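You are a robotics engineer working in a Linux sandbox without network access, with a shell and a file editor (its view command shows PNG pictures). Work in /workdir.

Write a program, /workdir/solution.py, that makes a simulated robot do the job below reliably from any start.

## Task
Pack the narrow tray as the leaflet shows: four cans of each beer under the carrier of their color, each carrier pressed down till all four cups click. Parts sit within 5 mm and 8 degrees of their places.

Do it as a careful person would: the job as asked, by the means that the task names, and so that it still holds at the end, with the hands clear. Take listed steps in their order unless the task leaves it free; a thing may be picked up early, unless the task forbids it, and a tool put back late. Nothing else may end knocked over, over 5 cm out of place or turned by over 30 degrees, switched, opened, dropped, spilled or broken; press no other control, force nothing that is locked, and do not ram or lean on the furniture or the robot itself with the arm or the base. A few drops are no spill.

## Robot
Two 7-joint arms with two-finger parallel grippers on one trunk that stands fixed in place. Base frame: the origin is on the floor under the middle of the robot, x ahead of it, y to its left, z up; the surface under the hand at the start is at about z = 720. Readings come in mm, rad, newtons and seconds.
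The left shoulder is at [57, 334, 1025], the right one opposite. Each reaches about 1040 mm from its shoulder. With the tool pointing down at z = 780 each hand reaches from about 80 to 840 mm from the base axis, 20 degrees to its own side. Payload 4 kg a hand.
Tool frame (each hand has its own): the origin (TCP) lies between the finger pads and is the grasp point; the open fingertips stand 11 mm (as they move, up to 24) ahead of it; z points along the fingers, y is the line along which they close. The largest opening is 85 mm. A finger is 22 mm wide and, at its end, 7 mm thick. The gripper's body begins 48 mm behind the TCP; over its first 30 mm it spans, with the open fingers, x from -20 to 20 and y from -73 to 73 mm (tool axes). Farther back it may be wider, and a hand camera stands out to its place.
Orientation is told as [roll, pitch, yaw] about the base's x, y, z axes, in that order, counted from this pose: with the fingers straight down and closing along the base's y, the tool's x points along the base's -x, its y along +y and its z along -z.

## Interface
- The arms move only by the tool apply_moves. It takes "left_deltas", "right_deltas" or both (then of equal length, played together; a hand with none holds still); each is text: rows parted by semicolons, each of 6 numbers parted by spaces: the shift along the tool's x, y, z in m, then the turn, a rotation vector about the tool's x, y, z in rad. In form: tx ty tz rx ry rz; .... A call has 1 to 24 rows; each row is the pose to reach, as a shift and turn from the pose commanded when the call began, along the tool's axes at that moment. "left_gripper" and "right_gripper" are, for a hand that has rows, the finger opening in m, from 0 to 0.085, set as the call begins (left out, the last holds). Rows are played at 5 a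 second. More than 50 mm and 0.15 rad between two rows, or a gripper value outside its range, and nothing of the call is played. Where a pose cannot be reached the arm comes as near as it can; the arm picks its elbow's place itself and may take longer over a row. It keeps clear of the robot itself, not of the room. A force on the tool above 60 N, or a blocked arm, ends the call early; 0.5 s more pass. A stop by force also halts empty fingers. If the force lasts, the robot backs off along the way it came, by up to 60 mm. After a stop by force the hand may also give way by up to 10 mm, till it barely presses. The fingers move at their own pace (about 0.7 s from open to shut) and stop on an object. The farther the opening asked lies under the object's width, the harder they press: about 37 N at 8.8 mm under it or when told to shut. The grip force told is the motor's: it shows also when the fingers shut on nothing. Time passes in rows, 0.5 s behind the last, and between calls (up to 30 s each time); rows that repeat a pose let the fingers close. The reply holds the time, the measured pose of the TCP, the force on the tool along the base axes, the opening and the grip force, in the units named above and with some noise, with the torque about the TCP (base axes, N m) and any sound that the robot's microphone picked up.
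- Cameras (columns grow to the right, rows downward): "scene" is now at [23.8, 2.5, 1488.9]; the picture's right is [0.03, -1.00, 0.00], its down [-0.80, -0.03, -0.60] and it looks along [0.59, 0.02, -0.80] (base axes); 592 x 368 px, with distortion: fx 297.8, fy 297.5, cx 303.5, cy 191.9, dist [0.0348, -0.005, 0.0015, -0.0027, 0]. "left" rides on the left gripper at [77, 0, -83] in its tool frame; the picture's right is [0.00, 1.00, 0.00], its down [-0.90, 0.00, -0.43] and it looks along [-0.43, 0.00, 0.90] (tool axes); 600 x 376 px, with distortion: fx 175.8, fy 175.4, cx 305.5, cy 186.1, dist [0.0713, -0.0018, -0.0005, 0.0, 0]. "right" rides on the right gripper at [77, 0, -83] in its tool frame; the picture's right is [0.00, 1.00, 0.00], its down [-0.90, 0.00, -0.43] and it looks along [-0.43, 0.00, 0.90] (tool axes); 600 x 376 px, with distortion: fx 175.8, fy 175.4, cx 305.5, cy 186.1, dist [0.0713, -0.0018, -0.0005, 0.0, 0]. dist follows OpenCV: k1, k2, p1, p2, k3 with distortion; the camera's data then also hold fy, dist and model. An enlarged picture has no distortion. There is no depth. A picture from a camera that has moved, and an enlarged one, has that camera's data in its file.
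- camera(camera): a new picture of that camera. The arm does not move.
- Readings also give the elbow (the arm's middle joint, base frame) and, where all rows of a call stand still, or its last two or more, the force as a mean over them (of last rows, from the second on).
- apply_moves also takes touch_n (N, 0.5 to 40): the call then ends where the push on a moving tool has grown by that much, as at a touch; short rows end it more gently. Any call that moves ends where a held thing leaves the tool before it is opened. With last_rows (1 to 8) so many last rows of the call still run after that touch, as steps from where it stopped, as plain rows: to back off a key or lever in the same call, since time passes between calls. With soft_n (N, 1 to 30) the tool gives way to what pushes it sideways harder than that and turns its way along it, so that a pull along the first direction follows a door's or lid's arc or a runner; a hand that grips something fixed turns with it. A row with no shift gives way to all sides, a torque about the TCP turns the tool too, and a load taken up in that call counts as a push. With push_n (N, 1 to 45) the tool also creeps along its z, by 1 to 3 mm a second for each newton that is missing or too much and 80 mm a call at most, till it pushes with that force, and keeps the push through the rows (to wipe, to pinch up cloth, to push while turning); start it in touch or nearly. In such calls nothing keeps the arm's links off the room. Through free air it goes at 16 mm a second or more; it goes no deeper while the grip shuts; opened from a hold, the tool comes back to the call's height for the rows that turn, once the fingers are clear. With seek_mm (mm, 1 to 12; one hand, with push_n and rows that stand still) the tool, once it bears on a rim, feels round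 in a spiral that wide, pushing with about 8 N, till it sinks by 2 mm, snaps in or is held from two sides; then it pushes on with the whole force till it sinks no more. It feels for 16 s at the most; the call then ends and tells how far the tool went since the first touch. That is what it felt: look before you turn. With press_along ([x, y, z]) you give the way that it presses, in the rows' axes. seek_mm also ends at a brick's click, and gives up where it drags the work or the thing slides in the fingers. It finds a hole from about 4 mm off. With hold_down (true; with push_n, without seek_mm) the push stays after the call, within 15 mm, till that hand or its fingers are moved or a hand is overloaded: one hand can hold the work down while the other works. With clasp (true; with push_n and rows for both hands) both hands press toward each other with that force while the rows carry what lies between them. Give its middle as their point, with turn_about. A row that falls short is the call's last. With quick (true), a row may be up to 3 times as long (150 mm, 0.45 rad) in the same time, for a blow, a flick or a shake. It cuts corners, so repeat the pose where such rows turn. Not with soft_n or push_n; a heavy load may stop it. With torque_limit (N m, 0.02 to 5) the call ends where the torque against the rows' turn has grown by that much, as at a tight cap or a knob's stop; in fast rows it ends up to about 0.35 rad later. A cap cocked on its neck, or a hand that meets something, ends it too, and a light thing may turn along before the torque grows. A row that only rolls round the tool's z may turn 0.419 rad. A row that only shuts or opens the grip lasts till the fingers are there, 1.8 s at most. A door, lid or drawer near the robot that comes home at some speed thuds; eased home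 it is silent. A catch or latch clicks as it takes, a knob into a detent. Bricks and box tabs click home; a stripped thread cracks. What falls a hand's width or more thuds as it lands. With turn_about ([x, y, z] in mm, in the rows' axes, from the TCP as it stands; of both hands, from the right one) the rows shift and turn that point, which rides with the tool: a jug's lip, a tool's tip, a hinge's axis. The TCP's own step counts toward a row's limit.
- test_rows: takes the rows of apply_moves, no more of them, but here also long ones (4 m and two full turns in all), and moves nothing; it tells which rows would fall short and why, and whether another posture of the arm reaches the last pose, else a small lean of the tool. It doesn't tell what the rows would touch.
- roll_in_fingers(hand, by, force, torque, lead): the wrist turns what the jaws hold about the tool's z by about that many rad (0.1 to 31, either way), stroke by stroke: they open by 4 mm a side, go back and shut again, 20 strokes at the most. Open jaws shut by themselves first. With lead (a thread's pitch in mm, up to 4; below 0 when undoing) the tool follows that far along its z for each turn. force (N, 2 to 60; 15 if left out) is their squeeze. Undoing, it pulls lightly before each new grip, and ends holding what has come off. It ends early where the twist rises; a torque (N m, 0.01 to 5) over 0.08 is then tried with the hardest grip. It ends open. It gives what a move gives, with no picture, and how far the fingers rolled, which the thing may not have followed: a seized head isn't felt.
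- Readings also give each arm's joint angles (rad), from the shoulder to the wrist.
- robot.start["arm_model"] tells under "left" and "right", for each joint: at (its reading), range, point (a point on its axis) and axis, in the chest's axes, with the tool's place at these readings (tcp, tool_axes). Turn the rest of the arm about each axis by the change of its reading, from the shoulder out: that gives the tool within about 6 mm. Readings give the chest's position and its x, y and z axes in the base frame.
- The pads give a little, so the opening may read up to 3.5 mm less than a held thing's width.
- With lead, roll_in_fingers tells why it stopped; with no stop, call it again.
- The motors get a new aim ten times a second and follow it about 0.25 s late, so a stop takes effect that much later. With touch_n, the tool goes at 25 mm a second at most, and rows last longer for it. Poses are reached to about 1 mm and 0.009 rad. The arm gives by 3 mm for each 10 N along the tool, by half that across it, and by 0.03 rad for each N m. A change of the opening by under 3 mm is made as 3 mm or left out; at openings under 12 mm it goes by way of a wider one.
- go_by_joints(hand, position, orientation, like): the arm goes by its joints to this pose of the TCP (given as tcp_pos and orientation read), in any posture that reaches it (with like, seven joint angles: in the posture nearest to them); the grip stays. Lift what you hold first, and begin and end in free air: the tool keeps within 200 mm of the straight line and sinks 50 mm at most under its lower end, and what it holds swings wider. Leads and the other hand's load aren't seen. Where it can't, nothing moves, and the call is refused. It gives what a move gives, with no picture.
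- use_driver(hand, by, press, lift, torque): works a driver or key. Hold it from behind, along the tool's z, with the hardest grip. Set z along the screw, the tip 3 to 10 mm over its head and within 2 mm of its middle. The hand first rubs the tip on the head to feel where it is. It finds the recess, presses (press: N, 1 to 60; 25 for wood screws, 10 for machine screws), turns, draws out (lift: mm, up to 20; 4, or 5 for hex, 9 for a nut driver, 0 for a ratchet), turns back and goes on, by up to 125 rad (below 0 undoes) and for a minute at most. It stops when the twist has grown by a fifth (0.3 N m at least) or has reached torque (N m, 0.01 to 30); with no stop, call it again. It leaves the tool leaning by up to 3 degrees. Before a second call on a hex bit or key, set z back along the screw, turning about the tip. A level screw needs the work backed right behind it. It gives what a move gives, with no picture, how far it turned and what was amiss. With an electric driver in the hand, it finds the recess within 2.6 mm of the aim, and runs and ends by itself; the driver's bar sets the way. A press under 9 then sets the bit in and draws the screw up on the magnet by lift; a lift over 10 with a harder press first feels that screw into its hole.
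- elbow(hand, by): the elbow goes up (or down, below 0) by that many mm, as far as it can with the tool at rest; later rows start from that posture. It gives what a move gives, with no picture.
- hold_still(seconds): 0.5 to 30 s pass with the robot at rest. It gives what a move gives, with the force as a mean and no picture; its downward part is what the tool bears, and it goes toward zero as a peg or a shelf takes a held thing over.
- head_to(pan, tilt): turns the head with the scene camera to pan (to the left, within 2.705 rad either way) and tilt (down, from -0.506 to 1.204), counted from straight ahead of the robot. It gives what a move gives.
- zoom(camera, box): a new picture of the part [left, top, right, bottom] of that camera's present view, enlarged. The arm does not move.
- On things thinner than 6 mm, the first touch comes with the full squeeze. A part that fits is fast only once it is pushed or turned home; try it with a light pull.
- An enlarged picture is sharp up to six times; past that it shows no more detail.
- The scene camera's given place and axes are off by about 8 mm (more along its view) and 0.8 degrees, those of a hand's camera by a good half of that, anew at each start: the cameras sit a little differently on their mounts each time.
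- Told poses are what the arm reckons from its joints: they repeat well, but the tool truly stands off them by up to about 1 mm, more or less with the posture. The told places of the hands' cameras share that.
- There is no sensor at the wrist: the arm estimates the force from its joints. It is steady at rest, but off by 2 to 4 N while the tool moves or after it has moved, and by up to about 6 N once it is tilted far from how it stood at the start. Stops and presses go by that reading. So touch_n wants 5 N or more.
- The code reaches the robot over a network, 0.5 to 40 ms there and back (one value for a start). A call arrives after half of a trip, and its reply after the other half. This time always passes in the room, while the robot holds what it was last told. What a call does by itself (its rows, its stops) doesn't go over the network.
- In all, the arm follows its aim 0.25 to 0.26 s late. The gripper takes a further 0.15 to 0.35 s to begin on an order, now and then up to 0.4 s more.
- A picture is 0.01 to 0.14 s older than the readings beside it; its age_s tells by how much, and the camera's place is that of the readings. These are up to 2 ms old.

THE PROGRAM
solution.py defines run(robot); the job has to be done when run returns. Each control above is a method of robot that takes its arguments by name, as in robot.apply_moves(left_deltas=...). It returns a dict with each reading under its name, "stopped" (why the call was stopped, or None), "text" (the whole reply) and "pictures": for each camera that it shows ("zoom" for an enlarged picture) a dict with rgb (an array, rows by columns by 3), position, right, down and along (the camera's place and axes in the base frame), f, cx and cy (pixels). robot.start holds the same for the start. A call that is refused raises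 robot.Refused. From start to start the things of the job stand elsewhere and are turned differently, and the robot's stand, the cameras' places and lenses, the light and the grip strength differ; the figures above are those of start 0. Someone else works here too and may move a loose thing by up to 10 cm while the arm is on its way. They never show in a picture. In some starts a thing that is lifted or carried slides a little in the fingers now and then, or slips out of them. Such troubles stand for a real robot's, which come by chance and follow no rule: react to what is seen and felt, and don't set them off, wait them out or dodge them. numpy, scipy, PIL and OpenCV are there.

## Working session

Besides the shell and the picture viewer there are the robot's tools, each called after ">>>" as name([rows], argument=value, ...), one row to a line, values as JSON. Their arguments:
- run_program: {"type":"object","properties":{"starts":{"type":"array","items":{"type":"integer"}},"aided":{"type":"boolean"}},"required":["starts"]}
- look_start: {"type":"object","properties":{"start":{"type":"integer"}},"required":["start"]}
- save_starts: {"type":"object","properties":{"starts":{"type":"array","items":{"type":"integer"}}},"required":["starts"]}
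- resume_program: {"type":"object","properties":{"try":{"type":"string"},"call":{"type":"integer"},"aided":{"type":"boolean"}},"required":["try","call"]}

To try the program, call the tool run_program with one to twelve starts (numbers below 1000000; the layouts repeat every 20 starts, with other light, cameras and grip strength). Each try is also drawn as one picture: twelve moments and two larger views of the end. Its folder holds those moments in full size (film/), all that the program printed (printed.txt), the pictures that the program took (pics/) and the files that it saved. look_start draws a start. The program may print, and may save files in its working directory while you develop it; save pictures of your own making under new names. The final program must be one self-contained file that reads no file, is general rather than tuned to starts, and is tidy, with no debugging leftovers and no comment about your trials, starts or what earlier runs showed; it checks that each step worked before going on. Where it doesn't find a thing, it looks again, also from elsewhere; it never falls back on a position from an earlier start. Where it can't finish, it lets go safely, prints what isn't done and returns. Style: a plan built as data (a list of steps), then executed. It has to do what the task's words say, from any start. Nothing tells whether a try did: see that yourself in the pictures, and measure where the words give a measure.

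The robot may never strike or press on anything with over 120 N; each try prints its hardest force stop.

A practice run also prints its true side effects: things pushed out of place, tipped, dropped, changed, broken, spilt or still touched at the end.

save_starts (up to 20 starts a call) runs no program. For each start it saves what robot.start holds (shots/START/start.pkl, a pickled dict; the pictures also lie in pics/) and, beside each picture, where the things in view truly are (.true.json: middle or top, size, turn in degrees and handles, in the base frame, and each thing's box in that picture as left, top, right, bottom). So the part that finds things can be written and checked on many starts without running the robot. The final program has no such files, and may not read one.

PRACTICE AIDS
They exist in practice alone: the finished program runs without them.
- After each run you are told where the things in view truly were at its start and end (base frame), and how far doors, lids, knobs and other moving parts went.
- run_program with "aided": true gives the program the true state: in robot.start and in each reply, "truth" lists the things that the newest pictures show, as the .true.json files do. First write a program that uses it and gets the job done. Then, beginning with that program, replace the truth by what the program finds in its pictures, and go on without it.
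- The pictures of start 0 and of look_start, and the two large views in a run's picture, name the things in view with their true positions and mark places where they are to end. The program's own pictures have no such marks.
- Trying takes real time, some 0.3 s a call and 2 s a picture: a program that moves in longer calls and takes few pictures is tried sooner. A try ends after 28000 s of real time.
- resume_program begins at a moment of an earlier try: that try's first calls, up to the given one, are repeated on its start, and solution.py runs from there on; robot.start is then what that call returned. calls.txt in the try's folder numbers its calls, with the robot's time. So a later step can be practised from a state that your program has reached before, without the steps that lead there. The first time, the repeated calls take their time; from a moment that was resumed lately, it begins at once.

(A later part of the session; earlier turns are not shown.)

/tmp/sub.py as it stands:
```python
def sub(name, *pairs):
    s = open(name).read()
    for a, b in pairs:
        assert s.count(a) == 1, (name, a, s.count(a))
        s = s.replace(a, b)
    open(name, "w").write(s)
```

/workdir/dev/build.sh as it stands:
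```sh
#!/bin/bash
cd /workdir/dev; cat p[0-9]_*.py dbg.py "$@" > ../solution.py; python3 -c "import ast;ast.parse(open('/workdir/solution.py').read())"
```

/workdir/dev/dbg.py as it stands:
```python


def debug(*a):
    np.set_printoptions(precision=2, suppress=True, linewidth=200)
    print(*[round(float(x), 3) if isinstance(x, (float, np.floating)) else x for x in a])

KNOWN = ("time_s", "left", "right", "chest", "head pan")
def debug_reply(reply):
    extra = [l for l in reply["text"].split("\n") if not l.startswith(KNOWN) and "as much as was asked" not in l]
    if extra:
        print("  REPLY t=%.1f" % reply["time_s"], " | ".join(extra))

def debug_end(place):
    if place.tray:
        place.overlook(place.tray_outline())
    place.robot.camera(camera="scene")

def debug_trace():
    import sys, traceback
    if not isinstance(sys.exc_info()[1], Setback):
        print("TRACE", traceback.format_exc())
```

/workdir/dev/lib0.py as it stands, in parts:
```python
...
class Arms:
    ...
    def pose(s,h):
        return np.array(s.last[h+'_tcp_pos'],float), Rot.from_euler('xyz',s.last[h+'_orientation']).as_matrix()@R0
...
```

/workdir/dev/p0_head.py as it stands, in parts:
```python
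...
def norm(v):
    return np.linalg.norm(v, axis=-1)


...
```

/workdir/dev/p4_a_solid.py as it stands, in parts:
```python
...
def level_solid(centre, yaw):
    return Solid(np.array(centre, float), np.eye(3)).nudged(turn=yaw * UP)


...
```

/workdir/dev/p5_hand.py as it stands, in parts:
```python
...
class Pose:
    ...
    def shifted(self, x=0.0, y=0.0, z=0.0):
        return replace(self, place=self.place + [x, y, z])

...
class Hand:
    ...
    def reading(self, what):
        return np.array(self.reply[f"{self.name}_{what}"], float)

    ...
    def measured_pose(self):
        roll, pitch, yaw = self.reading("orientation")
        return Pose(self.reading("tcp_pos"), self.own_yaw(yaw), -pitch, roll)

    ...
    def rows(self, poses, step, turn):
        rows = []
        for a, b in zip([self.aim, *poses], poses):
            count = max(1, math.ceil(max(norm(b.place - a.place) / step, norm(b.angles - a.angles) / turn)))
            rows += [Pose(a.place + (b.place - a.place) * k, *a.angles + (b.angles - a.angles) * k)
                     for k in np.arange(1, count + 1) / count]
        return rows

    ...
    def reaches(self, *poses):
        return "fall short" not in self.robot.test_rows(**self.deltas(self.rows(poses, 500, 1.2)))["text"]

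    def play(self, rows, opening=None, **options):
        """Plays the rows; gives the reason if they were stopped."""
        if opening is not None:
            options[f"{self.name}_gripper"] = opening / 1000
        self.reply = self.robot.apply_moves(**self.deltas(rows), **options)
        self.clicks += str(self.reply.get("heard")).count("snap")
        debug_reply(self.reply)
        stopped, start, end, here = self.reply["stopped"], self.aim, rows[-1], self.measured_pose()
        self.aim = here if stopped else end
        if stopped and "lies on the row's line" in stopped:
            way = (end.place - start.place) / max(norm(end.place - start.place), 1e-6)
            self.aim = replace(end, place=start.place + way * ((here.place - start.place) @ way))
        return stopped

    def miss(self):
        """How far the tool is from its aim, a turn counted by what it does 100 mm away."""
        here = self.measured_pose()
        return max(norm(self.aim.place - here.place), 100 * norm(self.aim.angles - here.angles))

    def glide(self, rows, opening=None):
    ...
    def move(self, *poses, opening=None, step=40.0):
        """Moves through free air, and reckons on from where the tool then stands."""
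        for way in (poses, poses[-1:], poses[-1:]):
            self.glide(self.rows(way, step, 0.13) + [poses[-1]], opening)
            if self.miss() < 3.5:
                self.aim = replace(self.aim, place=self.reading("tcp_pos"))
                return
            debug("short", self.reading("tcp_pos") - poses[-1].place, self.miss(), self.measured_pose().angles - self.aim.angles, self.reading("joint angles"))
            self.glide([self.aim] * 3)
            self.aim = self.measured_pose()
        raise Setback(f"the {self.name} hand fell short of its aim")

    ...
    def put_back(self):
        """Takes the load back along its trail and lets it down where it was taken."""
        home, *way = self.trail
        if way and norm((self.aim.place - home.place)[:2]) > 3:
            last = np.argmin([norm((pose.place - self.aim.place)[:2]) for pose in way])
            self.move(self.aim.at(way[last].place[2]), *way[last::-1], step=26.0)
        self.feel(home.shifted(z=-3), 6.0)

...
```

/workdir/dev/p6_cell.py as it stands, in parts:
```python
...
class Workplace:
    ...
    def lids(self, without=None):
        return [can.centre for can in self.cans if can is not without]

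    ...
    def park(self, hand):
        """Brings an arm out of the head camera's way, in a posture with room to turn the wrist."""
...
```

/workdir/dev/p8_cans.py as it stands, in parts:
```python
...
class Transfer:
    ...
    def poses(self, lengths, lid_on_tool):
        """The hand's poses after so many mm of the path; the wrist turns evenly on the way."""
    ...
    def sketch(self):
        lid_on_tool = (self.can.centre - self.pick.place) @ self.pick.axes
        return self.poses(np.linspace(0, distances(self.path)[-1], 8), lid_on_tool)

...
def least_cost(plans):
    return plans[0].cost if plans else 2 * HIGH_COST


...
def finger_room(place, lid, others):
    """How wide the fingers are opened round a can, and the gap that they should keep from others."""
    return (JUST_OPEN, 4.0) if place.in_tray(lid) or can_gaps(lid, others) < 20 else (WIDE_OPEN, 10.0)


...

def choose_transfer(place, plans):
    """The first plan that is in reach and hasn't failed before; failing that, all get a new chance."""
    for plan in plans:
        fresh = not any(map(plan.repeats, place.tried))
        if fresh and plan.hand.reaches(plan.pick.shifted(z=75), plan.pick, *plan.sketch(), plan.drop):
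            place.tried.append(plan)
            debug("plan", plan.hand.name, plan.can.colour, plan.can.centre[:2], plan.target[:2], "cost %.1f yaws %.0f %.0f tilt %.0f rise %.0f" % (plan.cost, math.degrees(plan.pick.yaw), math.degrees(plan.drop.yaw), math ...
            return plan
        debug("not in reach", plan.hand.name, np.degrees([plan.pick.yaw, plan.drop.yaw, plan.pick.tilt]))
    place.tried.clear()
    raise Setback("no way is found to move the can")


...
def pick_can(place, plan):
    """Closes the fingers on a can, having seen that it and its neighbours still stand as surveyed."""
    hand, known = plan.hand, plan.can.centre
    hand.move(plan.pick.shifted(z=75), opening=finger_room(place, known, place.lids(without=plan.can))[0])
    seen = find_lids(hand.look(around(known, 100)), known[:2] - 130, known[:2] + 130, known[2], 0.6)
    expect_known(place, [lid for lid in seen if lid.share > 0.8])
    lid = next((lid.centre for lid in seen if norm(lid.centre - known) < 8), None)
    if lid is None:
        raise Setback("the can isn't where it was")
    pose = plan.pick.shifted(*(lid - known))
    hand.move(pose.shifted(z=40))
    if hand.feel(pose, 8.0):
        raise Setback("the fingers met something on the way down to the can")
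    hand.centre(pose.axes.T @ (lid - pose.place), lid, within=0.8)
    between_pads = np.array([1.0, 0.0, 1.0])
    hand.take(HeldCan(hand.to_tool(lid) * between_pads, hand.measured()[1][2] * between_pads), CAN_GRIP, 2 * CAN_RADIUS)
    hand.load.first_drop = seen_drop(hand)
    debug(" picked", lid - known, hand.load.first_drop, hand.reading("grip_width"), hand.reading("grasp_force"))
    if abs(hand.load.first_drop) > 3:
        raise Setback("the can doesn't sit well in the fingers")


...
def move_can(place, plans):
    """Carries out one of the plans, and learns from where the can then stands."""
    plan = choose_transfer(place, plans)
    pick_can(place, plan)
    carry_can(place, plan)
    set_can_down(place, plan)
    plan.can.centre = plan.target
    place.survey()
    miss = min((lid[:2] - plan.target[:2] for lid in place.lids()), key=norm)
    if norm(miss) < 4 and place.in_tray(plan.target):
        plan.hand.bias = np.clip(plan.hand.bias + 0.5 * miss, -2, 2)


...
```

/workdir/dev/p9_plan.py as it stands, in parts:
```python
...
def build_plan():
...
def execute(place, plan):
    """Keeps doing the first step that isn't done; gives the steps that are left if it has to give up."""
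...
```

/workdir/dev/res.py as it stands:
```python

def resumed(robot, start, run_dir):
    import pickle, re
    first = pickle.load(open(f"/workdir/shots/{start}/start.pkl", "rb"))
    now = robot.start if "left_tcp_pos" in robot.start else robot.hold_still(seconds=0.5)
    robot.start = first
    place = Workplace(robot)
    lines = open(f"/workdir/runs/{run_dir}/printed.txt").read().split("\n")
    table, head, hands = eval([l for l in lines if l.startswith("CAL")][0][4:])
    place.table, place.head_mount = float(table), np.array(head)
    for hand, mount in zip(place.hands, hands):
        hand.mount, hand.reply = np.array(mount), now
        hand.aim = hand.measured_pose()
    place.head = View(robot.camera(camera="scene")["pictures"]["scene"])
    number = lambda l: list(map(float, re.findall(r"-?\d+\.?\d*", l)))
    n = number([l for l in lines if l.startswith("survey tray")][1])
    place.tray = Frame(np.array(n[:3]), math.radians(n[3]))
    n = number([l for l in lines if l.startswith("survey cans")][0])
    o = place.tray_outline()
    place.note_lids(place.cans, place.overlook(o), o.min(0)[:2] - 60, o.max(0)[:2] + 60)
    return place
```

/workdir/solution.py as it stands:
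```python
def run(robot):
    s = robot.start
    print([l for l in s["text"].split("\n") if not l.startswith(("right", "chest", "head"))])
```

```bash
cd /workdir; grep -H "^short" runs/05[0-7]_*/printed.txt | awk '{print}' | cut -c1-200 | head -40; cat dev/p9_carriers.py; cat dev/p8_lying.py
```

```text
runs/051_start10/printed.txt:short [ 0.5   0.3  -7.15] 7.169 [-0.  0. -0.] [ 0.44  1.32 -1.78  0.7   1.57  1.76  3.07]
runs/051_start10/printed.txt:short [-3.8  -1.   -0.05] 3.93 [ 0.  0. -0.] [-1.33  0.8  -1.87  1.5   0.79  1.83  2.54]
runs/051_start10/printed.txt:short [-3.3  -1.5   2.45] 4.378 [ 0.01 -0.01  0.01] [-1.31  0.81 -1.87  1.48  0.8   1.86  2.52]
runs/051_start19/printed.txt:short [-2.66 -3.74  0.22] 4.594 [-0. -0.  0.] [ 0.15  1.41 -1.89  0.98  1.65  1.49  3.06]
runs/051_start19/printed.txt:short [-2.4  -2.8   0.12] 3.69 [-0. -0.  0.] [-1.02  1.19 -1.95  2.17  1.48  1.66  1.56]
runs/056_start37/printed.txt:short [7.52 0.14 2.11] 7.81 [-0. -0.  0.] [ 0.88  1.05 -0.52  0.66  0.38  1.06  0.16]
runs/056_start37/printed.txt:short [-2.3   1.9  -2.09] 3.641 [-0.   -0.    0.01] [-1.39  0.5  -1.48  1.49  0.49  1.59  2.88]
runs/056_start39/printed.txt:short [-2.81  1.86  1.2 ] 3.58 [ 0.   -0.01  0.  ] [-0.26  0.72 -1.01  1.96  1.07  0.77  2.06]
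runs/056_start59/printed.txt:short [-4.2  -0.5   1.17] 4.389 [ 0. -0.  0.] [-1.39  0.58 -1.61  1.49  0.59  1.66  2.77]
runs/057_start28/printed.txt:short [ 3.6   1.1  -2.17] 4.345 [-0.   -0.01  0.  ] [-1.35  0.5  -1.44  1.47  0.5   1.61  2.89]
runs/057_start28/printed.txt:short [-0.3   1.5  -3.47] 3.793 [-0.    0.01 -0.01] [-1.4   0.5  -1.46  1.49  0.48  1.58  2.9 ]
runs/057_start29/printed.txt:short [-4.18 -0.2   0.47] 4.213 [ 0.01 -0.01  0.01] [ 0.84  0.97 -0.84  1.24  0.86  1.22  1.54]
runs/057_start31/printed.txt:short [-2.72 -0.61  2.65] 3.848 [-0. -0. -0.] [ 0.77  1.06 -1.07  0.83  0.87  1.59  2.58]
runs/057_start31/printed.txt:short [-3.75  1.48 -0.5 ] 4.057 [ 0.01  0.01 -0.01] [ 0.16  0.93 -1.02  0.93  0.76  1.59  2.24]
runs/057_start32/printed.txt:short [-2.06  1.28 -2.94] 3.813 [-0. -0.  0.] [ 0.43  0.74 -0.9   1.78  0.71  0.97  1.52]
runs/057_start32/printed.txt:short [ 6.37  0.68 -3.19] 7.158 [-0.01  0.   -0.01] [ 0.55  0.94 -1.01  1.49  0.84  1.19  1.43]
runs/057_start33/printed.txt:short [3.53 0.14 0.27] 3.543 [-0.01 -0.   -0.  ] [ 0.69  0.96 -0.89  1.31  0.74  1.22  1.52]
runs/057_start34/printed.txt:short [ 65.89 -25.55   1.9 ] 70.699 [0.29 0.01 0.02] [-2.24 -0.88 -3.04  0.88 -0.04  1.13  3.06]
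runs/057_start34/printed.txt:short [ 61.29 -24.35   2.4 ] 65.997 [ 0.27 -0.    0.02] [-2.23 -0.88 -3.04  0.89 -0.04  1.14  3.07]
runs/057_start34/printed.txt:short [ 55.89 -23.85   2.  ] 60.803 [0.27 0.01 0.03] [-2.22 -0.86 -3.04  0.92 -0.04  1.11  3.07]
runs/057_start34/printed.txt:short [264.73 -92.63   8.  ] 280.579 [-0.92  0.03 -0.01] [-2.27 -0.62 -2.29  1.59 -0.26  0.98  2.21]
runs/057_start34/printed.txt:short [-2.    0.3  -3.55] 4.085 [ 0.  0. -0.] [-1.37  0.71 -1.75  1.5   0.7   1.73  2.65]
runs/057_start36/printed.txt:short [-0.1   1.3  -4.33] 4.521 [-0.   -0.   -0.01] [-1.38  0.49 -1.44  1.49  0.48  1.58  2.9 ]
runs/057_start38/printed.txt:short [-3.2  -0.4  -2.37] 4.002 [0.   0.   0.01] [-1.39  0.64 -1.66  1.49  0.63  1.68  2.73]
runs/057_start38/printed.txt:short [-4.8   1.    1.63] 5.167 [-0.01  0.   -0.  ] [-1.38  0.65 -1.7   1.49  0.65  1.71  2.69]
runs/057_start38/printed.txt:short [-3.21 -0.99 -1.31] 3.606 [ 0.   -0.01 -0.  ] [ 0.13  0.81 -1.03  1.2   0.67  1.48  2.09]
runs/057_start38/printed.txt:short [-1.34  1.12  4.04] 4.399 [ 0.   -0.01  0.  ] [ 0.7   0.94 -0.87  1.32  0.71  1.21  1.53]
runs/057_start79/printed.txt:short [-2.9   2.3   0.76] 3.778 [-0.    0.01 -0.  ] [-1.4   0.5  -1.49  1.49  0.5   1.59  2.87]
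runs/057_start79/printed.txt:short [ 1.96 -2.26 -2.1 ] 3.658 [-0.01 -0.   -0.01] [-0.25  0.72 -0.98  1.96  1.08  0.76  2.05]

# ---------------------------------------------------------------- putting the carriers on

RING_OPEN, RING_GRIP = 54.0, 24.0
CARRIER_CLEARANCE = RING_HEIGHT + SKIRT_DEPTH + 12
PRESSES = (28.0, 1.6), (40.0, 1.6), (40.0, 3.2)    # force and mm a row; a faster push ends harder


def tip_pose(point, opening, yaw, tilt, ground=UP):
    """The pose with the fingertips' middle over a point and their lowest edge in the plane through it
    that has the normal `ground`."""
    pose = Pose(point, yaw, tilt)
    across = np.abs(ground @ pose.axes[:, :2]) @ [11, opening / 2 + 7]
    return pose.shifted(*ground * across - pose.axes[:, 2] * fingertip(opening))


def ring_pose(carrier, yaw, tilt):
    """The pose in which the fingers hold a carrier's ring, tilted so far from the ring's axis."""
    normal = carrier.axes[:, 2]
    slope = math.atan2(-normal[:2] @ unit(yaw), normal[2])
    return tip_pose(carrier.centre + 1.5 * normal, 2 * RING_RADIUS, yaw, tilt + slope, normal)


def easiest_way(place, poses_for, opening, ground=UP):
    """The hand, and the poses that `poses_for(yaw, tilt)` gives, that lie best in reach and clear of
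    the cans, the fingers closing along a plane with the normal `ground`."""
    outline, lids, options = gripper_outline(opening), place.lids(), []
    yaws, tilts = np.radians(np.arange(-150, 151, 7.5)), np.radians([0, 8, 15, 22])
    for hand, yaw, tilt in itertools.product(place.hands, yaws, tilts):
        poses = poses_for(yaw, tilt)
        slack = min(map(hand.slack, poses))
        gap = min(place.gaps(pose.place + outline @ pose.axes.T, lids).min() for pose in poses[:2]) if slack > 0 else 0
        if gap > 2:
            askew = max(0, abs(ground @ poses[0].axes[:, 1]) - 0.03)
            cost = max(0, 50 - slack) / 10 + 10 * tilt + 0.5 * abs(yaw) + max(0, 20 - gap) / 5 + 60 * askew
            options.append((cost, hand, poses))
    for _, hand, poses in sorted(options, key=lambda option: option[0])[:12]:
        if hand.reaches(*poses):
            return hand, poses
    raise Setback("the carrier is out of reach")


def carrier_seat(place, group):
    """Where a carrier fits best on its four cans."""
    slots = [place.slot(2 * group + column, row) for column, row in ((0, 0), (0, 1), (1, 1), (1, 0))]
    lids = [min(place.lids(), key=lambda lid: norm(lid - slot)) for slot in slots]
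    frame = fitted_frame(CORNERS, lids, lids[0][2] + CUP_OVER_LID)
    return level_solid(frame.centre, frame.yaw)


def turn_onto(seat, carrier):
    return wrapped(seat.yaw - carrier.yaw, math.pi / 2)


def carrier_of(place, group):
    return next((carrier for carrier in place.carriers if carrier.colour == place.beers[group]), None)


def carrier_is_laid(place, group):
    carrier, seat = carrier_of(place, group), carrier_seat(place, group)
    return place.clicks(group) > 0 or bool(carrier) and carrier.lean < 0.05 and abs(turn_onto(seat, carrier)) < 0.05 \
        and norm(place.head.at_height(carrier.centre, seat.centre[2]) - seat.centre) < 3.8


def sight_carrier(place, hand, known):
    """The carrier as the hand's camera sees it from close by."""
    view = hand.look(around(known.centre, 90))
    guesses = [known.nudged(shift * (view.place - known.centre)) for shift in (0, 0.06, -0.06)]
    carrier = best_fit(fit_carrier(view, guess, place.lids(), 7.0) for guess in guesses)
    if not carrier:
        raise Setback("the carrier isn't where it was")
    debug(" sighted", carrier.centre - known.centre, math.degrees(carrier.yaw - known.yaw), math.degrees(carrier.lean), carrier.share)
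    return carrier


def in_tool_axes(hand, carrier):
    return Solid(hand.to_tool(carrier.centre), hand.measured()[1].T @ carrier.axes)


def sight_held_carrier(hand):
    """How the carrier sits in the fingers now; it may have turned or slid there."""
    axes = hand.measured()[1]
    known = Solid(hand.to_base(hand.load.centre), axes @ hand.load.axes)
    changes = sorted(trial_grid((0.36, 0.18), (0.3, 0.15), (4, 4)), key=lambda change: norm(change * [1, 1, 0.02]))
    guesses = [known.nudged(slide * axes[:, 2], turn * UP + pitch * axes[:, 1]) for turn, pitch, slide in changes]
    view = hand.look(around(known.centre, 90))
    carrier = best_fit(fit_carrier(view, guess, (), 5.0) for guess in guesses)
    if not carrier:
        raise Setback("the carrier isn't seen in the fingers")
    debug(" held", carrier.centre - known.centre, math.degrees(carrier.yaw - known.yaw), np.degrees(carrier.axes[:2, 2]), carrier.share)
    hand.load = in_tool_axes(hand, carrier)
    return carrier


def pick_carrier(place, group):
    """Takes a carrier by its ring; gives the hand and the poses that bring it over its cans. They cross
    the pack's edge by the shortest way, since a carrier that slips there would tumble."""
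    known, seat = carrier_of(place, group), carrier_seat(place, group)
    if not known:
        raise Setback(f"the {place.beers[group]} carrier isn't seen")
    crossing = np.clip(place.tray.to_own(known.centre), -2 * PITCH, 2 * PITCH) * (0, 1)

    def poses_for(yaw, tilt):
        pick, drop = ring_pose(known, yaw, tilt), ring_pose(seat, yaw + turn_onto(seat, known), tilt)
        top = max(drop.place[2] + CARRIER_CLEARANCE, pick.place[2] + 20) + 65 * math.sin(known.lean)
        over = drop.at(top)
        return [pick.shifted(*80 * known.axes[:, 2]), pick, pick.at(top),
                over.shifted(*place.tray.to_base(crossing) - seat.centre[:2]), over, drop]

    hand, (hover, pick, _, *onward, drop) = easiest_way(place, poses_for, RING_OPEN, known.axes[:, 2])
    debug("lay", hand.name, place.beers[group], known.centre, seat.centre, np.degrees([pick.yaw, drop.yaw, pick.tilt]), "t", hand.reply["time_s"])
    hand.move(hover.at(max(hover.place[2], place.lid_level + 90)), hover, opening=RING_OPEN)
    carrier = sight_carrier(place, hand, known)
    pick = ring_pose(carrier, pick.yaw, drop.tilt)
    hand.move(pick.shifted(*22 * carrier.axes[:, 2]))
    if hand.feel(pick, 8.0, 4.0) and hand.aim.place[2] > pick.place[2] + 4:
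        raise Setback("the fingers met something on the way down to the ring")
    hand.take(in_tool_axes(hand, carrier), RING_GRIP, 2 * RING_RADIUS)
    return hand, onward


def square_carrier(hand, seat):
    """Holds the carrier level and square, a little above its seat."""
    for _ in range(3):
        carrier = sight_held_carrier(hand)
        normal, turn = carrier.axes[:, 2], turn_onto(seat, carrier)
        pitch = math.atan2(normal[:2] @ unit(hand.aim.yaw), normal[2])
        pose = Pose(seat.centre + lifted(-hand.bias, 16.0), hand.aim.yaw + turn, hand.aim.tilt + pitch)
        pose = pose.shifted(*-pose.axes @ hand.load.centre)
        hand.move(pose.at(hand.aim.place[2]), pose, step=12.0)
        if math.hypot(turn, pitch) < 0.03:
            break
    hand.centre(hand.load.centre, seat.centre[:2] - hand.bias)


def lay_carrier(place, group):
    """Lays a carrier on its four cans; where it catches on their rims, it is squared anew."""
    (hand, way), seat = pick_carrier(place, group), carrier_seat(place, group)
    hand.carry(way, 48.0)
    for tries_left in (2, 1, 0):
        square_carrier(hand, seat)
        touched = hand.feel(hand.aim.shifted(z=-24), 7.0, 2.0)
        height = hand.to_base(hand.load.centre)[2] - seat.centre[2]
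        debug(" laid", touched, hand.to_base(hand.load.centre) - seat.centre, hand.bias)
        if touched and (height < 5 or not tries_left):
            break
        hand.move(hand.aim.shifted(z=22 - height))
    else:
        raise Setback("the carrier didn't meet the cans")
    hand.load = None
    hand.grip(RING_OPEN)
    hand.move(hand.aim.shifted(z=40), step=15.0)
    place.survey()
    if not carrier_is_laid(place, group):
        raise Setback(f"the {place.beers[group]} carrier doesn't lie square on its cans")


def carrier_is_pressed(place, group):
    return place.clicks(group) >= 4


def press_carrier(place, group):
    """Presses on each cup with the shut fingers, harder if need be, and counts the clicks."""
    seat = carrier_seat(place, group)
    cups = seat.to_base(lifted(CORNERS, 0.0))
    hand, poses = easiest_way(place, lambda yaw, tilt: [tip_pose(cup + 25 * UP, 0, yaw, tilt) for cup in cups], 0.0)
    debug("press", hand.name, place.beers[group], np.degrees([poses[0].yaw, poses[0].tilt]), "t", hand.reply["time_s"])
    hand.move(poses[0].shifted(z=50), opening=0.0)
    for (force, step), above in itertools.product(PRESSES, poses):
        if force > PRESSES[0][0] and carrier_is_pressed(place, group):
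            break
        cup = above.shifted(z=-25)
        hand.move(above, cup.shifted(z=14))
        if not hand.feel(cup.shifted(z=-6), 6.0, 2.5) or hand.aim.place[2] > cup.place[2] + 4:
            debug("  cup height", hand.aim.place[2] - cup.place[2])
            raise Setback("a cup doesn't lie on its can")
        debug("  cup at", hand.reading("tcp_pos") - cup.place)
        hand.feel(hand.aim.shifted(z=-38), force, step)
        debug("  cup", force, hand.reading("tcp_pos") - cup.place, place.clicks(group))
        hand.move(above)
    hand.move(hand.aim.shifted(z=40))
    place.survey()
    if not carrier_is_pressed(place, group):
        raise Setback(f"only {place.clicks(group)} cups of the {place.beers[group]} carrier have clicked")


# ---------------------------------------------------------------- standing a fallen can up

GENTLE_GRIP, NECK_HOLD = 62.5, 30.0
ROLL_STROKE, ROLL_PUSH = 22.0, 12.0


def sight_fallen_can(place, view, known):
    guesses = guess_fallen_cans(view, known.centre[:2] - 150, known.centre[:2] + 150, place.table, place.shows_bare)
    return best_fit(fit_fallen_can(view, guess, place.table, place.lids()) for guess in (*guesses, known))


def find_fallen_can(place):
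    """Looks the table over, from the head and then from the hands, for a can that doesn't stand."""
    for overview in itertools.chain([place.overlook(around(place.tray.centre, 600))], place.side_views()):
        for guess in guess_fallen_cans(overview, TABLE_LOW, TABLE_HIGH, place.table, place.shows_bare):
            debug(" fallen guess", overview.place, guess.centre, guess.axes[:, 2], guess.share)
            for view in place.hand_views(around(guess.centre, 160), 350.0):
                can = sight_fallen_can(place, view, guess)
                if can:
                    return can
    raise Setback("a can is missing")


def raising_arc(can, leans, slide):
    """Where a point near a fallen can's lid goes as the can is raised through these leans on the edge of
    its foot, which is dragged along by `slide` at first."""
    arm = CAN_HEIGHT / 2 - NECK_HOLD
    hold = [0, arm] - CAN_PROFILE[:3]
    heights = (np.outer(np.cos(leans), hold[:, 1]) - np.outer(np.sin(leans), hold[:, 0])).max(1)
    ahead = np.sin(leans) * hold[0, 1] + np.cos(leans) * hold[0, 0] + slide * np.minimum(2 - 2 * leans / leans[0], 1)
    way = unit(bearing(can.axes[:, 2]))
    return can.to_base(arm * UP) + lifted(np.outer(ahead - ahead[0], way), heights - heights[0])


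def free_gap(place, points):
    return min(place.gaps(points, place.lids()).min(), place.low_gaps(points).min())


def plan_raisings(place, can):
    """Ways to raise a fallen can, as (cost, hand, opening, poses). The wrist turns with the can as far as
    it may; the rest the can pivots between the fingers at first, while its weight makes it do so."""
    options, way, leans = [], bearing(can.axes[:, 2]), np.linspace(can.lean, 0, 10)
    for slide in (50, 25, 0) if can.lean > 1.2 else (0, 20):
        arc = raising_arc(can, leans, slide)
        if free_gap(place, lifted(arc[-1:], place.table + 20)) < CAN_RADIUS + 1 or can.lean > 1.7:
            continue
        for hand, facing, opening in itertools.product(place.hands, (1, -1), (WIDE_OPEN, JUST_OPEN)):
            yaw, outline = hand.own_yaw(way + math.pi * (facing < 0)), gripper_outline(opening)
            for swing, last in itertools.product(np.radians([90, 75, 60, 45, 32]), np.radians([55, 45, 32, 18])):
                poses = [Pose(point, yaw, facing * (last - min(lean, swing))) for point, lean in zip(arc, leans)]
                slack = min(map(hand.slack, [place.above(poses[0]), *poses])) if swing - last < 0.8 else 0
                gap = min(free_gap(place, pose.place + outline @ pose.axes.T) for pose in poses) if slack > 0 else 0
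                if gap > 1.5:
                    cost = max(0, can.lean - swing) + 0.5 * abs(last - 0.75) + 0.2 * (opening < WIDE_OPEN)
                    options.append((cost + max(0, 10 - gap) / 15 + max(0, 30 - slack) / 40, hand, opening, poses))
    return sorted(options, key=lambda option: option[0])


def raise_can(place, hand, opening, poses):
    standing = len(place.cans)
    hand.move(place.above(poses[0]), poses[0].shifted(z=55), opening=opening)
    if hand.feel(poses[0], 8.0, 5.0):
        raise Setback("the fingers met something on the way down to the fallen can")
    try:
        hand.grip(GENTLE_GRIP)
        if not hand.holds(2 * CAN_RADIUS):
            raise Setback("the fingers didn't close on the fallen can")
        hand.glide(hand.rows(poses[1:], 10.0, 0.09))
        hand.feel(hand.aim.shifted(z=-12), 6.0, 1.5)
        debug(" raised", hand.aim.place - poses[-1].place, hand.reading("grip_width"), hand.reading("grasp_force"))
    finally:
        hand.grip(opening)
    hand.move(place.above(hand.aim), step=12.0)
    place.survey()
    if len(place.cans) <= standing:
        raise Setback("the fallen can didn't stay standing")


def roll_can(place, can, way):
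    """Rolls a lying can sideways by one stroke of the shut fingertips over its top."""
    stations = can.to_base(np.outer([0, -40, 35], UP)) + CAN_RADIUS * UP
    start = max(stations, key=lambda station: min(50, can_gaps(station, place.lids()))) - way * ROLL_STROKE / 2

    def poses_for(yaw, tilt):
        touch = tip_pose(start, 0, yaw, tilt)
        return [touch, touch.shifted(*2 * ROLL_STROKE * way), place.above(touch)]

    hand, (touch, _, above) = easiest_way(place, poses_for, 0.0)
    debug("roll", hand.name, way, np.degrees(touch.angles))
    hand.move(above, touch.shifted(z=25), opening=0.0)
    if not hand.feel(touch.shifted(z=-10), 7.0, 2.5) or hand.aim.place[2] > touch.place[2] + 8:
        raise Setback("the fingertips didn't meet the fallen can's top")
    debug(" touched", hand.aim.place - touch.place)
    rows = [hand.aim] * 3 + hand.rows([hand.aim.shifted(*2 * ROLL_STROKE * way)], 2.5, 0.1)
    hand.play(rows, push_n=ROLL_PUSH, press_along=(-UP @ hand.aim.axes).tolist())
    hand.aim = hand.measured_pose()
    debug(" rolled", hand.aim.place - touch.place, hand.reading("contact_force"))
    hand.move(hand.aim.shifted(z=20), step=5.0)
    hand.move(place.above(hand.aim))
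    rolled = sight_fallen_can(place, hand.look(around(can.centre, 160)), can)
    place.survey()
    if rolled and (rolled.centre - can.centre) @ way < 5:
        raise Setback("the fallen can didn't roll")


def way_to_roll(place, can):
    """The side to which a few strokes would roll a lying can to where it can be raised, or None."""
    across = np.cross(can.axes[:, 2], UP)
    ways = [across, -across] if abs(can.axes[2, 2]) < 0.1 else []
    for strokes in (1, 2, 3, 4):
        body = can.to_base(np.outer(np.linspace(-45, 45, 7), UP))
        ways = [way for way in ways if free_gap(place, body + strokes * ROLL_STROKE * way) > CAN_RADIUS - 4]
        for way in ways:
            if plan_raisings(place, can.nudged(strokes * ROLL_STROKE * way)):
                return way
    return None


def stand_can_up(place):
    """Makes one move toward standing up a can that has fallen: raises it, rolls it to where there is
    room for that, or takes the nearest standing can out of the way."""
    can = find_fallen_can(place)
    for _, hand, opening, poses in plan_raisings(place, can)[:25]:
        if hand.reaches(place.above(poses[0]), *poses[::3]):
            debug("raise", hand.name, opening, np.degrees(poses[0].angles), np.degrees(poses[-1].angles), poses[-1].place)
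            return raise_can(place, hand, opening, poses)
    way = way_to_roll(place, can)
    if way is not None:
        return roll_can(place, can, way)
    body = lifted(can.to_base(np.outer([-45, 0, 45], UP)), place.lid_level)
    nearest = min(place.cans, key=lambda other: norm(other.centre - body[-1]))
    move_can(place, plan_aside(place, nearest, around(body, 50).reshape(-1, 3), list(body)))
```

```bash
cd /workdir/dev; cat /tmp/sub.py; cat > /tmp/ed.py <<'E'
exec(open('/tmp/sub.py').read())
sub('p5_hand.py',
('''        stopped, start, end, here = self.reply["stopped"], self.aim, rows[-1], self.measured_pose()
        self.aim = here if stopped else end
''','''        stopped, start, end, here = self.reply["stopped"], self.aim, rows[-1], self.measured_pose()
        cut_short = "out of reach" in self.reply["text"]
        self.aim = here if stopped or cut_short else end
'''),
('''        return stopped

    def miss(self):
        """How far the tool is from its aim, a turn counted by what it does 100 mm away."""
        here = self.measured_pose()
        return max(norm(self.aim.place - here.place), 100 * norm(self.aim.angles - here.angles))
''','''        return stopped or ("its aim is out of reach" if cut_short and self.miss(end) > 8 else None)

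    def miss(self, pose):
        """How far the tool is from a pose, a turn counted by what it does 100 mm away."""
        here = self.measured_pose()
        return max(norm(pose.place - here.place), 100 * norm(pose.angles - here.angles))
'''),
('''            if self.miss() < 3.5:''','''            if self.miss(poses[-1]) < 3.5:'''),
('''self.reading("tcp_pos") - poses[-1].place, self.miss(), ''','''self.reading("tcp_pos") - poses[-1].place, self.miss(poses[-1]), '''),
('''            last = np.argmin([norm((pose.place - self.aim.place)[:2]) for pose in way])
''','''            last = max(0, np.argmin([norm((pose.place - self.aim.place)[:2]) for pose in way]) - 1)
'''),
)
sub('p8_cans.py',
('''def choose_transfer(place, plans):
    """The first plan that is in reach and hasn't failed before; failing that, all get a new chance."""
    for plan in plans:
        fresh = not any(map(plan.repeats, place.tried))
        if fresh and plan.hand.reaches(plan.pick.shifted(z=75), plan.pick, *plan.sketch(), plan.drop):
            place.tried.append(plan)
''','''def begin_transfer(place, plans):
    """Brings a hand over the can of the first plan that hasn't failed before and is in reach, also from
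    the posture that the arm has there; failing that, all plans get a new chance."""
    for plan in plans:
        hand, hover, way = plan.hand, plan.pick.shifted(z=75), (plan.pick, *plan.sketch(), plan.drop)
        if not any(map(plan.repeats, place.tried)) and hand.reaches(hover, *way):
            place.tried.append(plan)
'''),
('''            return plan
        debug("not in reach"''','''            hand.move(hover, opening=finger_room(place, plan.can.centre, place.lids(without=plan.can))[0])
            if hand.reaches(*way):
                return plan
            debug("not in reach from hover", hand.reading("joint angles"))
            place.park(hand)
        debug("not in reach"'''),
('''    hand.move(plan.pick.shifted(z=75), opening=finger_room(place, known, place.lids(without=plan.can))[0])
''',''),
('''    plan = choose_transfer(place, plans)''','''    plan = begin_transfer(place, plans)'''),
)
sub('dbg.py', ('''if not l.startswith(KNOWN) and''', '''if (not l.startswith(KNOWN) or l.startswith(("left hand", "right hand"))) and'''))
E
python3 /tmp/ed.py; grep -n "choose_transfer" *.py; grep -n "miss()" p*.py
```

```text
def sub(name, *pairs):
    s = open(name).read()
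    for a, b in pairs:
        assert s.count(a) == 1, (name, a, s.count(a))
        s = s.replace(a, b)
    open(name, "w").write(s)
e21.py:10:    plan = choose_transfer(place, plan_column(place, cans, [place.slot(4, 0), place.slot(4, 1)], [c for c in place.cans if not place.in_tray(c.centre)]))
t48.py:23:    plan=choose_transfer(place,plans); plan.can.centre=plan.target; log.append(plan)
t69.py:14:    plan=choose_transfer(place,plans); plan.can.true=plan.target+np.r_[np.clip(R.normal(0,.7,2),-1.4,1.4),0]; log.append(plan)
```

```bash
cd /workdir/dev; sed -i 's/for pose in way\]) - 1)/for pose in way]) - 2)/' p5_hand.py; sed -i 's/choose_transfer/begin_transfer/' t69.py; sed -n 1,30p t69.py; cat > e23.py <<'E'

SKIP_RETEST = True
def run(robot):
    place = resumed(robot, 34, "057_start34")
    place.calibrated = True
    place.beers = ["orange", "blue", "white"]
    place.leaflet = level_solid([654.85, -168.4, 722.45], math.radians(-2.73))
    if SKIP_RETEST:
        old = Hand.reaches
        Hand.reaches = lambda self, *poses: len(poses) == 10 or old(self, *poses)
    print(execute(place, build_plan()[:10]))
    for hand in place.hands:
        place.park(hand)
E
./build.sh res.py e23.py
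```

```text
src=open('t48.py').read(); exec(src[:src.index('log=[]')])
import re
log=[]
def real_layout(run):
    L=open(f'/workdir/runs/{run}/printed.txt').read().split('\n'); p=Workplace(Fake(19))
    nums=lambda l:[float(x) for x in re.findall(r'-?\d+\.?\d*',l)]
    t=nums([l for l in L if l.startswith('survey tray')][0]); p.tray=Frame(np.array(t[:3]),math.radians(t[3]))
    l=[l for l in L if l.startswith('LEAFLET')][-1]; t=nums(l); p.leaflet=level_solid(t[:3],math.radians(t[3])); p.beers=re.findall(r"'(\w+)'",l)
    l=[l for l in L if l.startswith('survey carriers')][0]; p.rack=Frame(np.mean([np.array(x.split(),float) for x in re.findall(r'\[(.*?)\]',l)],0),0.0)
    l=[l for l in L if l.startswith('survey cans')][0]
    for c,x,y in re.findall(r'(\w)\[ *(-?\d+)\. +(-?\d+)\.\]',l): p.cans.append(Lid(np.array([float(x),float(y),p.lid_level]),1,0,{b[0]:b for b in BEERS}[c]))
    return p
def move_can(place,plans):
    plan=begin_transfer(place,plans); plan.can.true=plan.target+np.r_[np.clip(R.normal(0,.7,2),-1.4,1.4),0]; log.append(plan)
    for c in place.cans:
        if not hasattr(c,'true'): c.true=c.centre
        c.centre=c.true+np.r_[R.normal(0,.2,2),0]
verbose='v' in sys.argv
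for arg in sys.argv[1:]:
  if arg=='v': continue
  for name in (range(*map(int,arg.split('-'))) if '-' in arg else [arg]):
    R=np.random.default_rng(abs(hash(name))%1000 if isinstance(name,str) else name)
    p=real_layout(name) if isinstance(name,str) else random_layout(name); log.clear(); t=time.time(); res='ok'
    try:
        for col in range(6):
            while not column_is_packed(p,col):
                t1=time.time(); pack_column(p,col); q=log[-1]
                if verbose: print('  ',col,q.hand.name,q.path[0].round(),q.target[:2].round(),'cost %.1f'%q.cost,np.degrees([q.pick.yaw,q.drop.yaw,q.pick.tilt]).round(),'slack %d'%min(map(q.hand.slack,[q.pick,q.drop])),q.rise,'t %.1f'%(time.time()-t1))
                if len(log)>30: raise Setback('loop')
    except Setback as e: res='FAIL col %d %s'%(col,e)
```

>>> resume_program(try="057_start34", call=303)

```text
start 34: the program ran to its end; ended at 509 s after 88 calls; force stops 0; side effects: none; picture: runs/067_start34/film.png
truly, at the start (base frame, mm): 
truly, at the end (base frame, mm): narrow can tray middle [480.0, -90.0, 750.0], turned -90.0 degrees; orange can carrier middle [305.0, -90.0, 751.0], turned -90.0 degrees; blue can carrier middle [305.0, -255.0, 751.0], turned -90.0 degrees; white can carrier middle [305.0, 75.0, 751.0], turned -90.0 degrees; amber ale can middle [447.0, 78.0, 802.0], turned -19.0 degrees; amber ale can middle [515.0, 78.0, 802.0], turned -150.0 degrees; amber ale can middle [447.0, 11.0, 802.0], turned 48.0 degrees; amber ale can middle [513.0, 12.0, 802.0], turned -48.0 degrees; pale ale can middle [513.0, -56.0, 802.0], turned 6.0 degrees; pale ale can middle [445.0, -55.0, 802.0], turned -73.0 degrees; pale ale can middle [513.0, -123.0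, 802.0], turned 128.0 degrees; pale ale can middle [446.0, -124.0, 802.0], turned -24.0 degrees; wheat beer can middle [447.0, -190.0, 802.0], turned 129.0 degrees; wheat beer can middle [515.0, -191.0, 802.0], turned -46.0 degrees; wheat beer can middle [463.0, -372.0, 798.0], turned -90.0 degrees; wheat beer can middle [575.0, -489.0, 798.0], turned 94.0 degrees
survey tray [480.31 -89.73 778.65] 0.081 0.515
  packed 1.4[1.3 0.3] 1.5[1.9 0.2] 1.5[0.6 1.4] 1.4[1.2 0. ] -0.7[-0.4  1.2] -0.8[ 0.8 -0.2] -0.9[0.3 0.6] -0.7[-0.2 -0.8]
survey cans 12 w[ 465. -372.] w[521. 188.] w[282. 310.] w[ 576. -490.]
survey carriers w 0.14 [304.9  75.5 751.5] yaw -0.0 lean 0.2 0.85 b -0.58 [ 305.4 -254.   751.1] yaw 0.3 lean 0.8 0.83 o 1.25 [307.2 -89.8 746.2] yaw 0.0 lean 0.8 0.73
plan left white [281.52 309.67] [ 446.96 -190.28] cost 10.0 yaws 105 -60 tilt 14 rise 73 [-0.45  1.69 18.  ] t 365.4
lid_drop 0.745 0.192
 picked [-0.39  0.41  0.  ] 0.192 65.2 34.8
  REPLY t=395.5 left hand out of reach, approached as far as the arm can: row 21 (row 21: joint 3, 7 at its end (1 is at the shoulder); short by 11.0 mm and 0.07 rad)
Setback while trying to stand two cans of their beer in column 5 of the tray: the left hand was stopped: its aim is out of reach
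survey tray [480.3  -89.67 778.65] 0.084 0.855
  packed 1.5[1.3 0.3] 1.5[1.9 0.2] 1.6[0.6 1.4] 1.4[1.2 0.1] -0.7[-0.4  1.2] -0.8[ 0.8 -0.1] -0.8[0.3 0.6] -0.7[-0.2 -0.7]
survey cans 12 w[282. 310.] w[521. 188.] w[ 464. -372.] w[ 576. -490.]
not in reach left [105.08 -59.92  14.  ]
plan right white [521.   187.79] [ 446.96 -190.28] cost 10.6 yaws 38 -60 tilt 8 rise 73 [ 0.78  0.6  18.  ] t 365.4
lid_drop 0.752 -0.296
 picked [ 0.22 -0.59  0.  ] -0.296 65.2 34.3
lid_drop 0.686 -0.315
 over slot [-0.02 -0.09] 0.794 slide -0.019
 set True [0.17 0.37 0.94] [0. 0.] [ 3.4 -1.  -3.7]
survey tray [480.32 -89.51 778.65] 0.09 0.75
  packed 1.4[1.3 0.5] 1.5[1.9 0.4] 1.5[0.6 1.6] 1.4[1.2 0.2] -0.7[-0.4  1.4] -0.9[0.8 0. ] -0.9[0.3 0.8] -0.7[-0.2 -0.3] 0.2[1.3 0.4]
survey cans 12 w[281. 310.] w[ 464. -372.] w[ 576. -490.]
plan left white [281.28 309.64] [ 513.96 -190.18] cost 7.4 yaws 8 135 tilt -8 rise 73 [ 2.    0.27 15.  ] t 421.4
lid_drop 0.854 0.904
 picked [0.25 0.68 0.  ] 0.904 66.1 34.8
lid_drop 0.889 1.204
 over slot [-0.04  0.03] 0.846 slide 0.3
 set True [ 0.53 -1.11  0.19] [0. 0.] [ 1.8  0.4 -2.2]
survey tray [480.34 -89.76 778.65] 0.088 0.772
  packed 1.5[1.4 0.4] 1.5[1.9 0.3] 1.6[0.7 1.5] 1.4[1.2 0.2] -0.7[-0.4  1.3] -0.9[ 0.9 -0. ] -0.9[0.4 0.7] -0.7[-0.1 -0.4] 0.2[1.3 0.3] 0.2[ 2.9 -0.8]
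survey cans 12 w[ 464. -372.] w[ 576. -490.]
[]
```

```bash
cd /workdir; cat $(ls -d runs/*start34 | tail -1)/printed.txt | grep -v "^  packed\|^lid_drop\|^survey tray" | cut -c1-260
```

```text
survey cans 12 w[ 465. -372.] w[521. 188.] w[282. 310.] w[ 576. -490.]
survey carriers w 0.14 [304.9  75.5 751.5] yaw -0.0 lean 0.2 0.85 b -0.58 [ 305.4 -254.   751.1] yaw 0.3 lean 0.8 0.83 o 1.25 [307.2 -89.8 746.2] yaw 0.0 lean 0.8 0.73
plan left white [281.52 309.67] [ 446.96 -190.28] cost 10.0 yaws 105 -60 tilt 14 rise 73 [-0.45  1.69 18.  ] t 365.4
 picked [-0.39  0.41  0.  ] 0.192 65.2 34.8
  REPLY t=395.5 left hand out of reach, approached as far as the arm can: row 21 (row 21: joint 3, 7 at its end (1 is at the shoulder); short by 11.0 mm and 0.07 rad)
Setback while trying to stand two cans of their beer in column 5 of the tray: the left hand was stopped: its aim is out of reach
survey cans 12 w[282. 310.] w[521. 188.] w[ 464. -372.] w[ 576. -490.]
not in reach left [105.08 -59.92  14.  ]
plan right white [521.   187.79] [ 446.96 -190.28] cost 10.6 yaws 38 -60 tilt 8 rise 73 [ 0.78  0.6  18.  ] t 365.4
 picked [ 0.22 -0.59  0.  ] -0.296 65.2 34.3
 over slot [-0.02 -0.09] 0.794 slide -0.019
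 set True [0.17 0.37 0.94] [0. 0.] [ 3.4 -1.  -3.7]
survey cans 12 w[281. 310.] w[ 464. -372.] w[ 576. -490.]
plan left white [281.28 309.64] [ 513.96 -190.18] cost 7.4 yaws 8 135 tilt -8 rise 73 [ 2.    0.27 15.  ] t 421.4
 picked [0.25 0.68 0.  ] 0.904 66.1 34.8
 over slot [-0.04  0.03] 0.846 slide 0.3
 set True [ 0.53 -1.11  0.19] [0. 0.] [ 1.8  0.4 -2.2]
survey cans 12 w[ 464. -372.] w[ 576. -490.]
[]
```

```bash
cd /workdir/dev; mkdir -p old/v54; cp p*.py dbg.py old/v54/; ./build.sh
```

```text
(no output)
```

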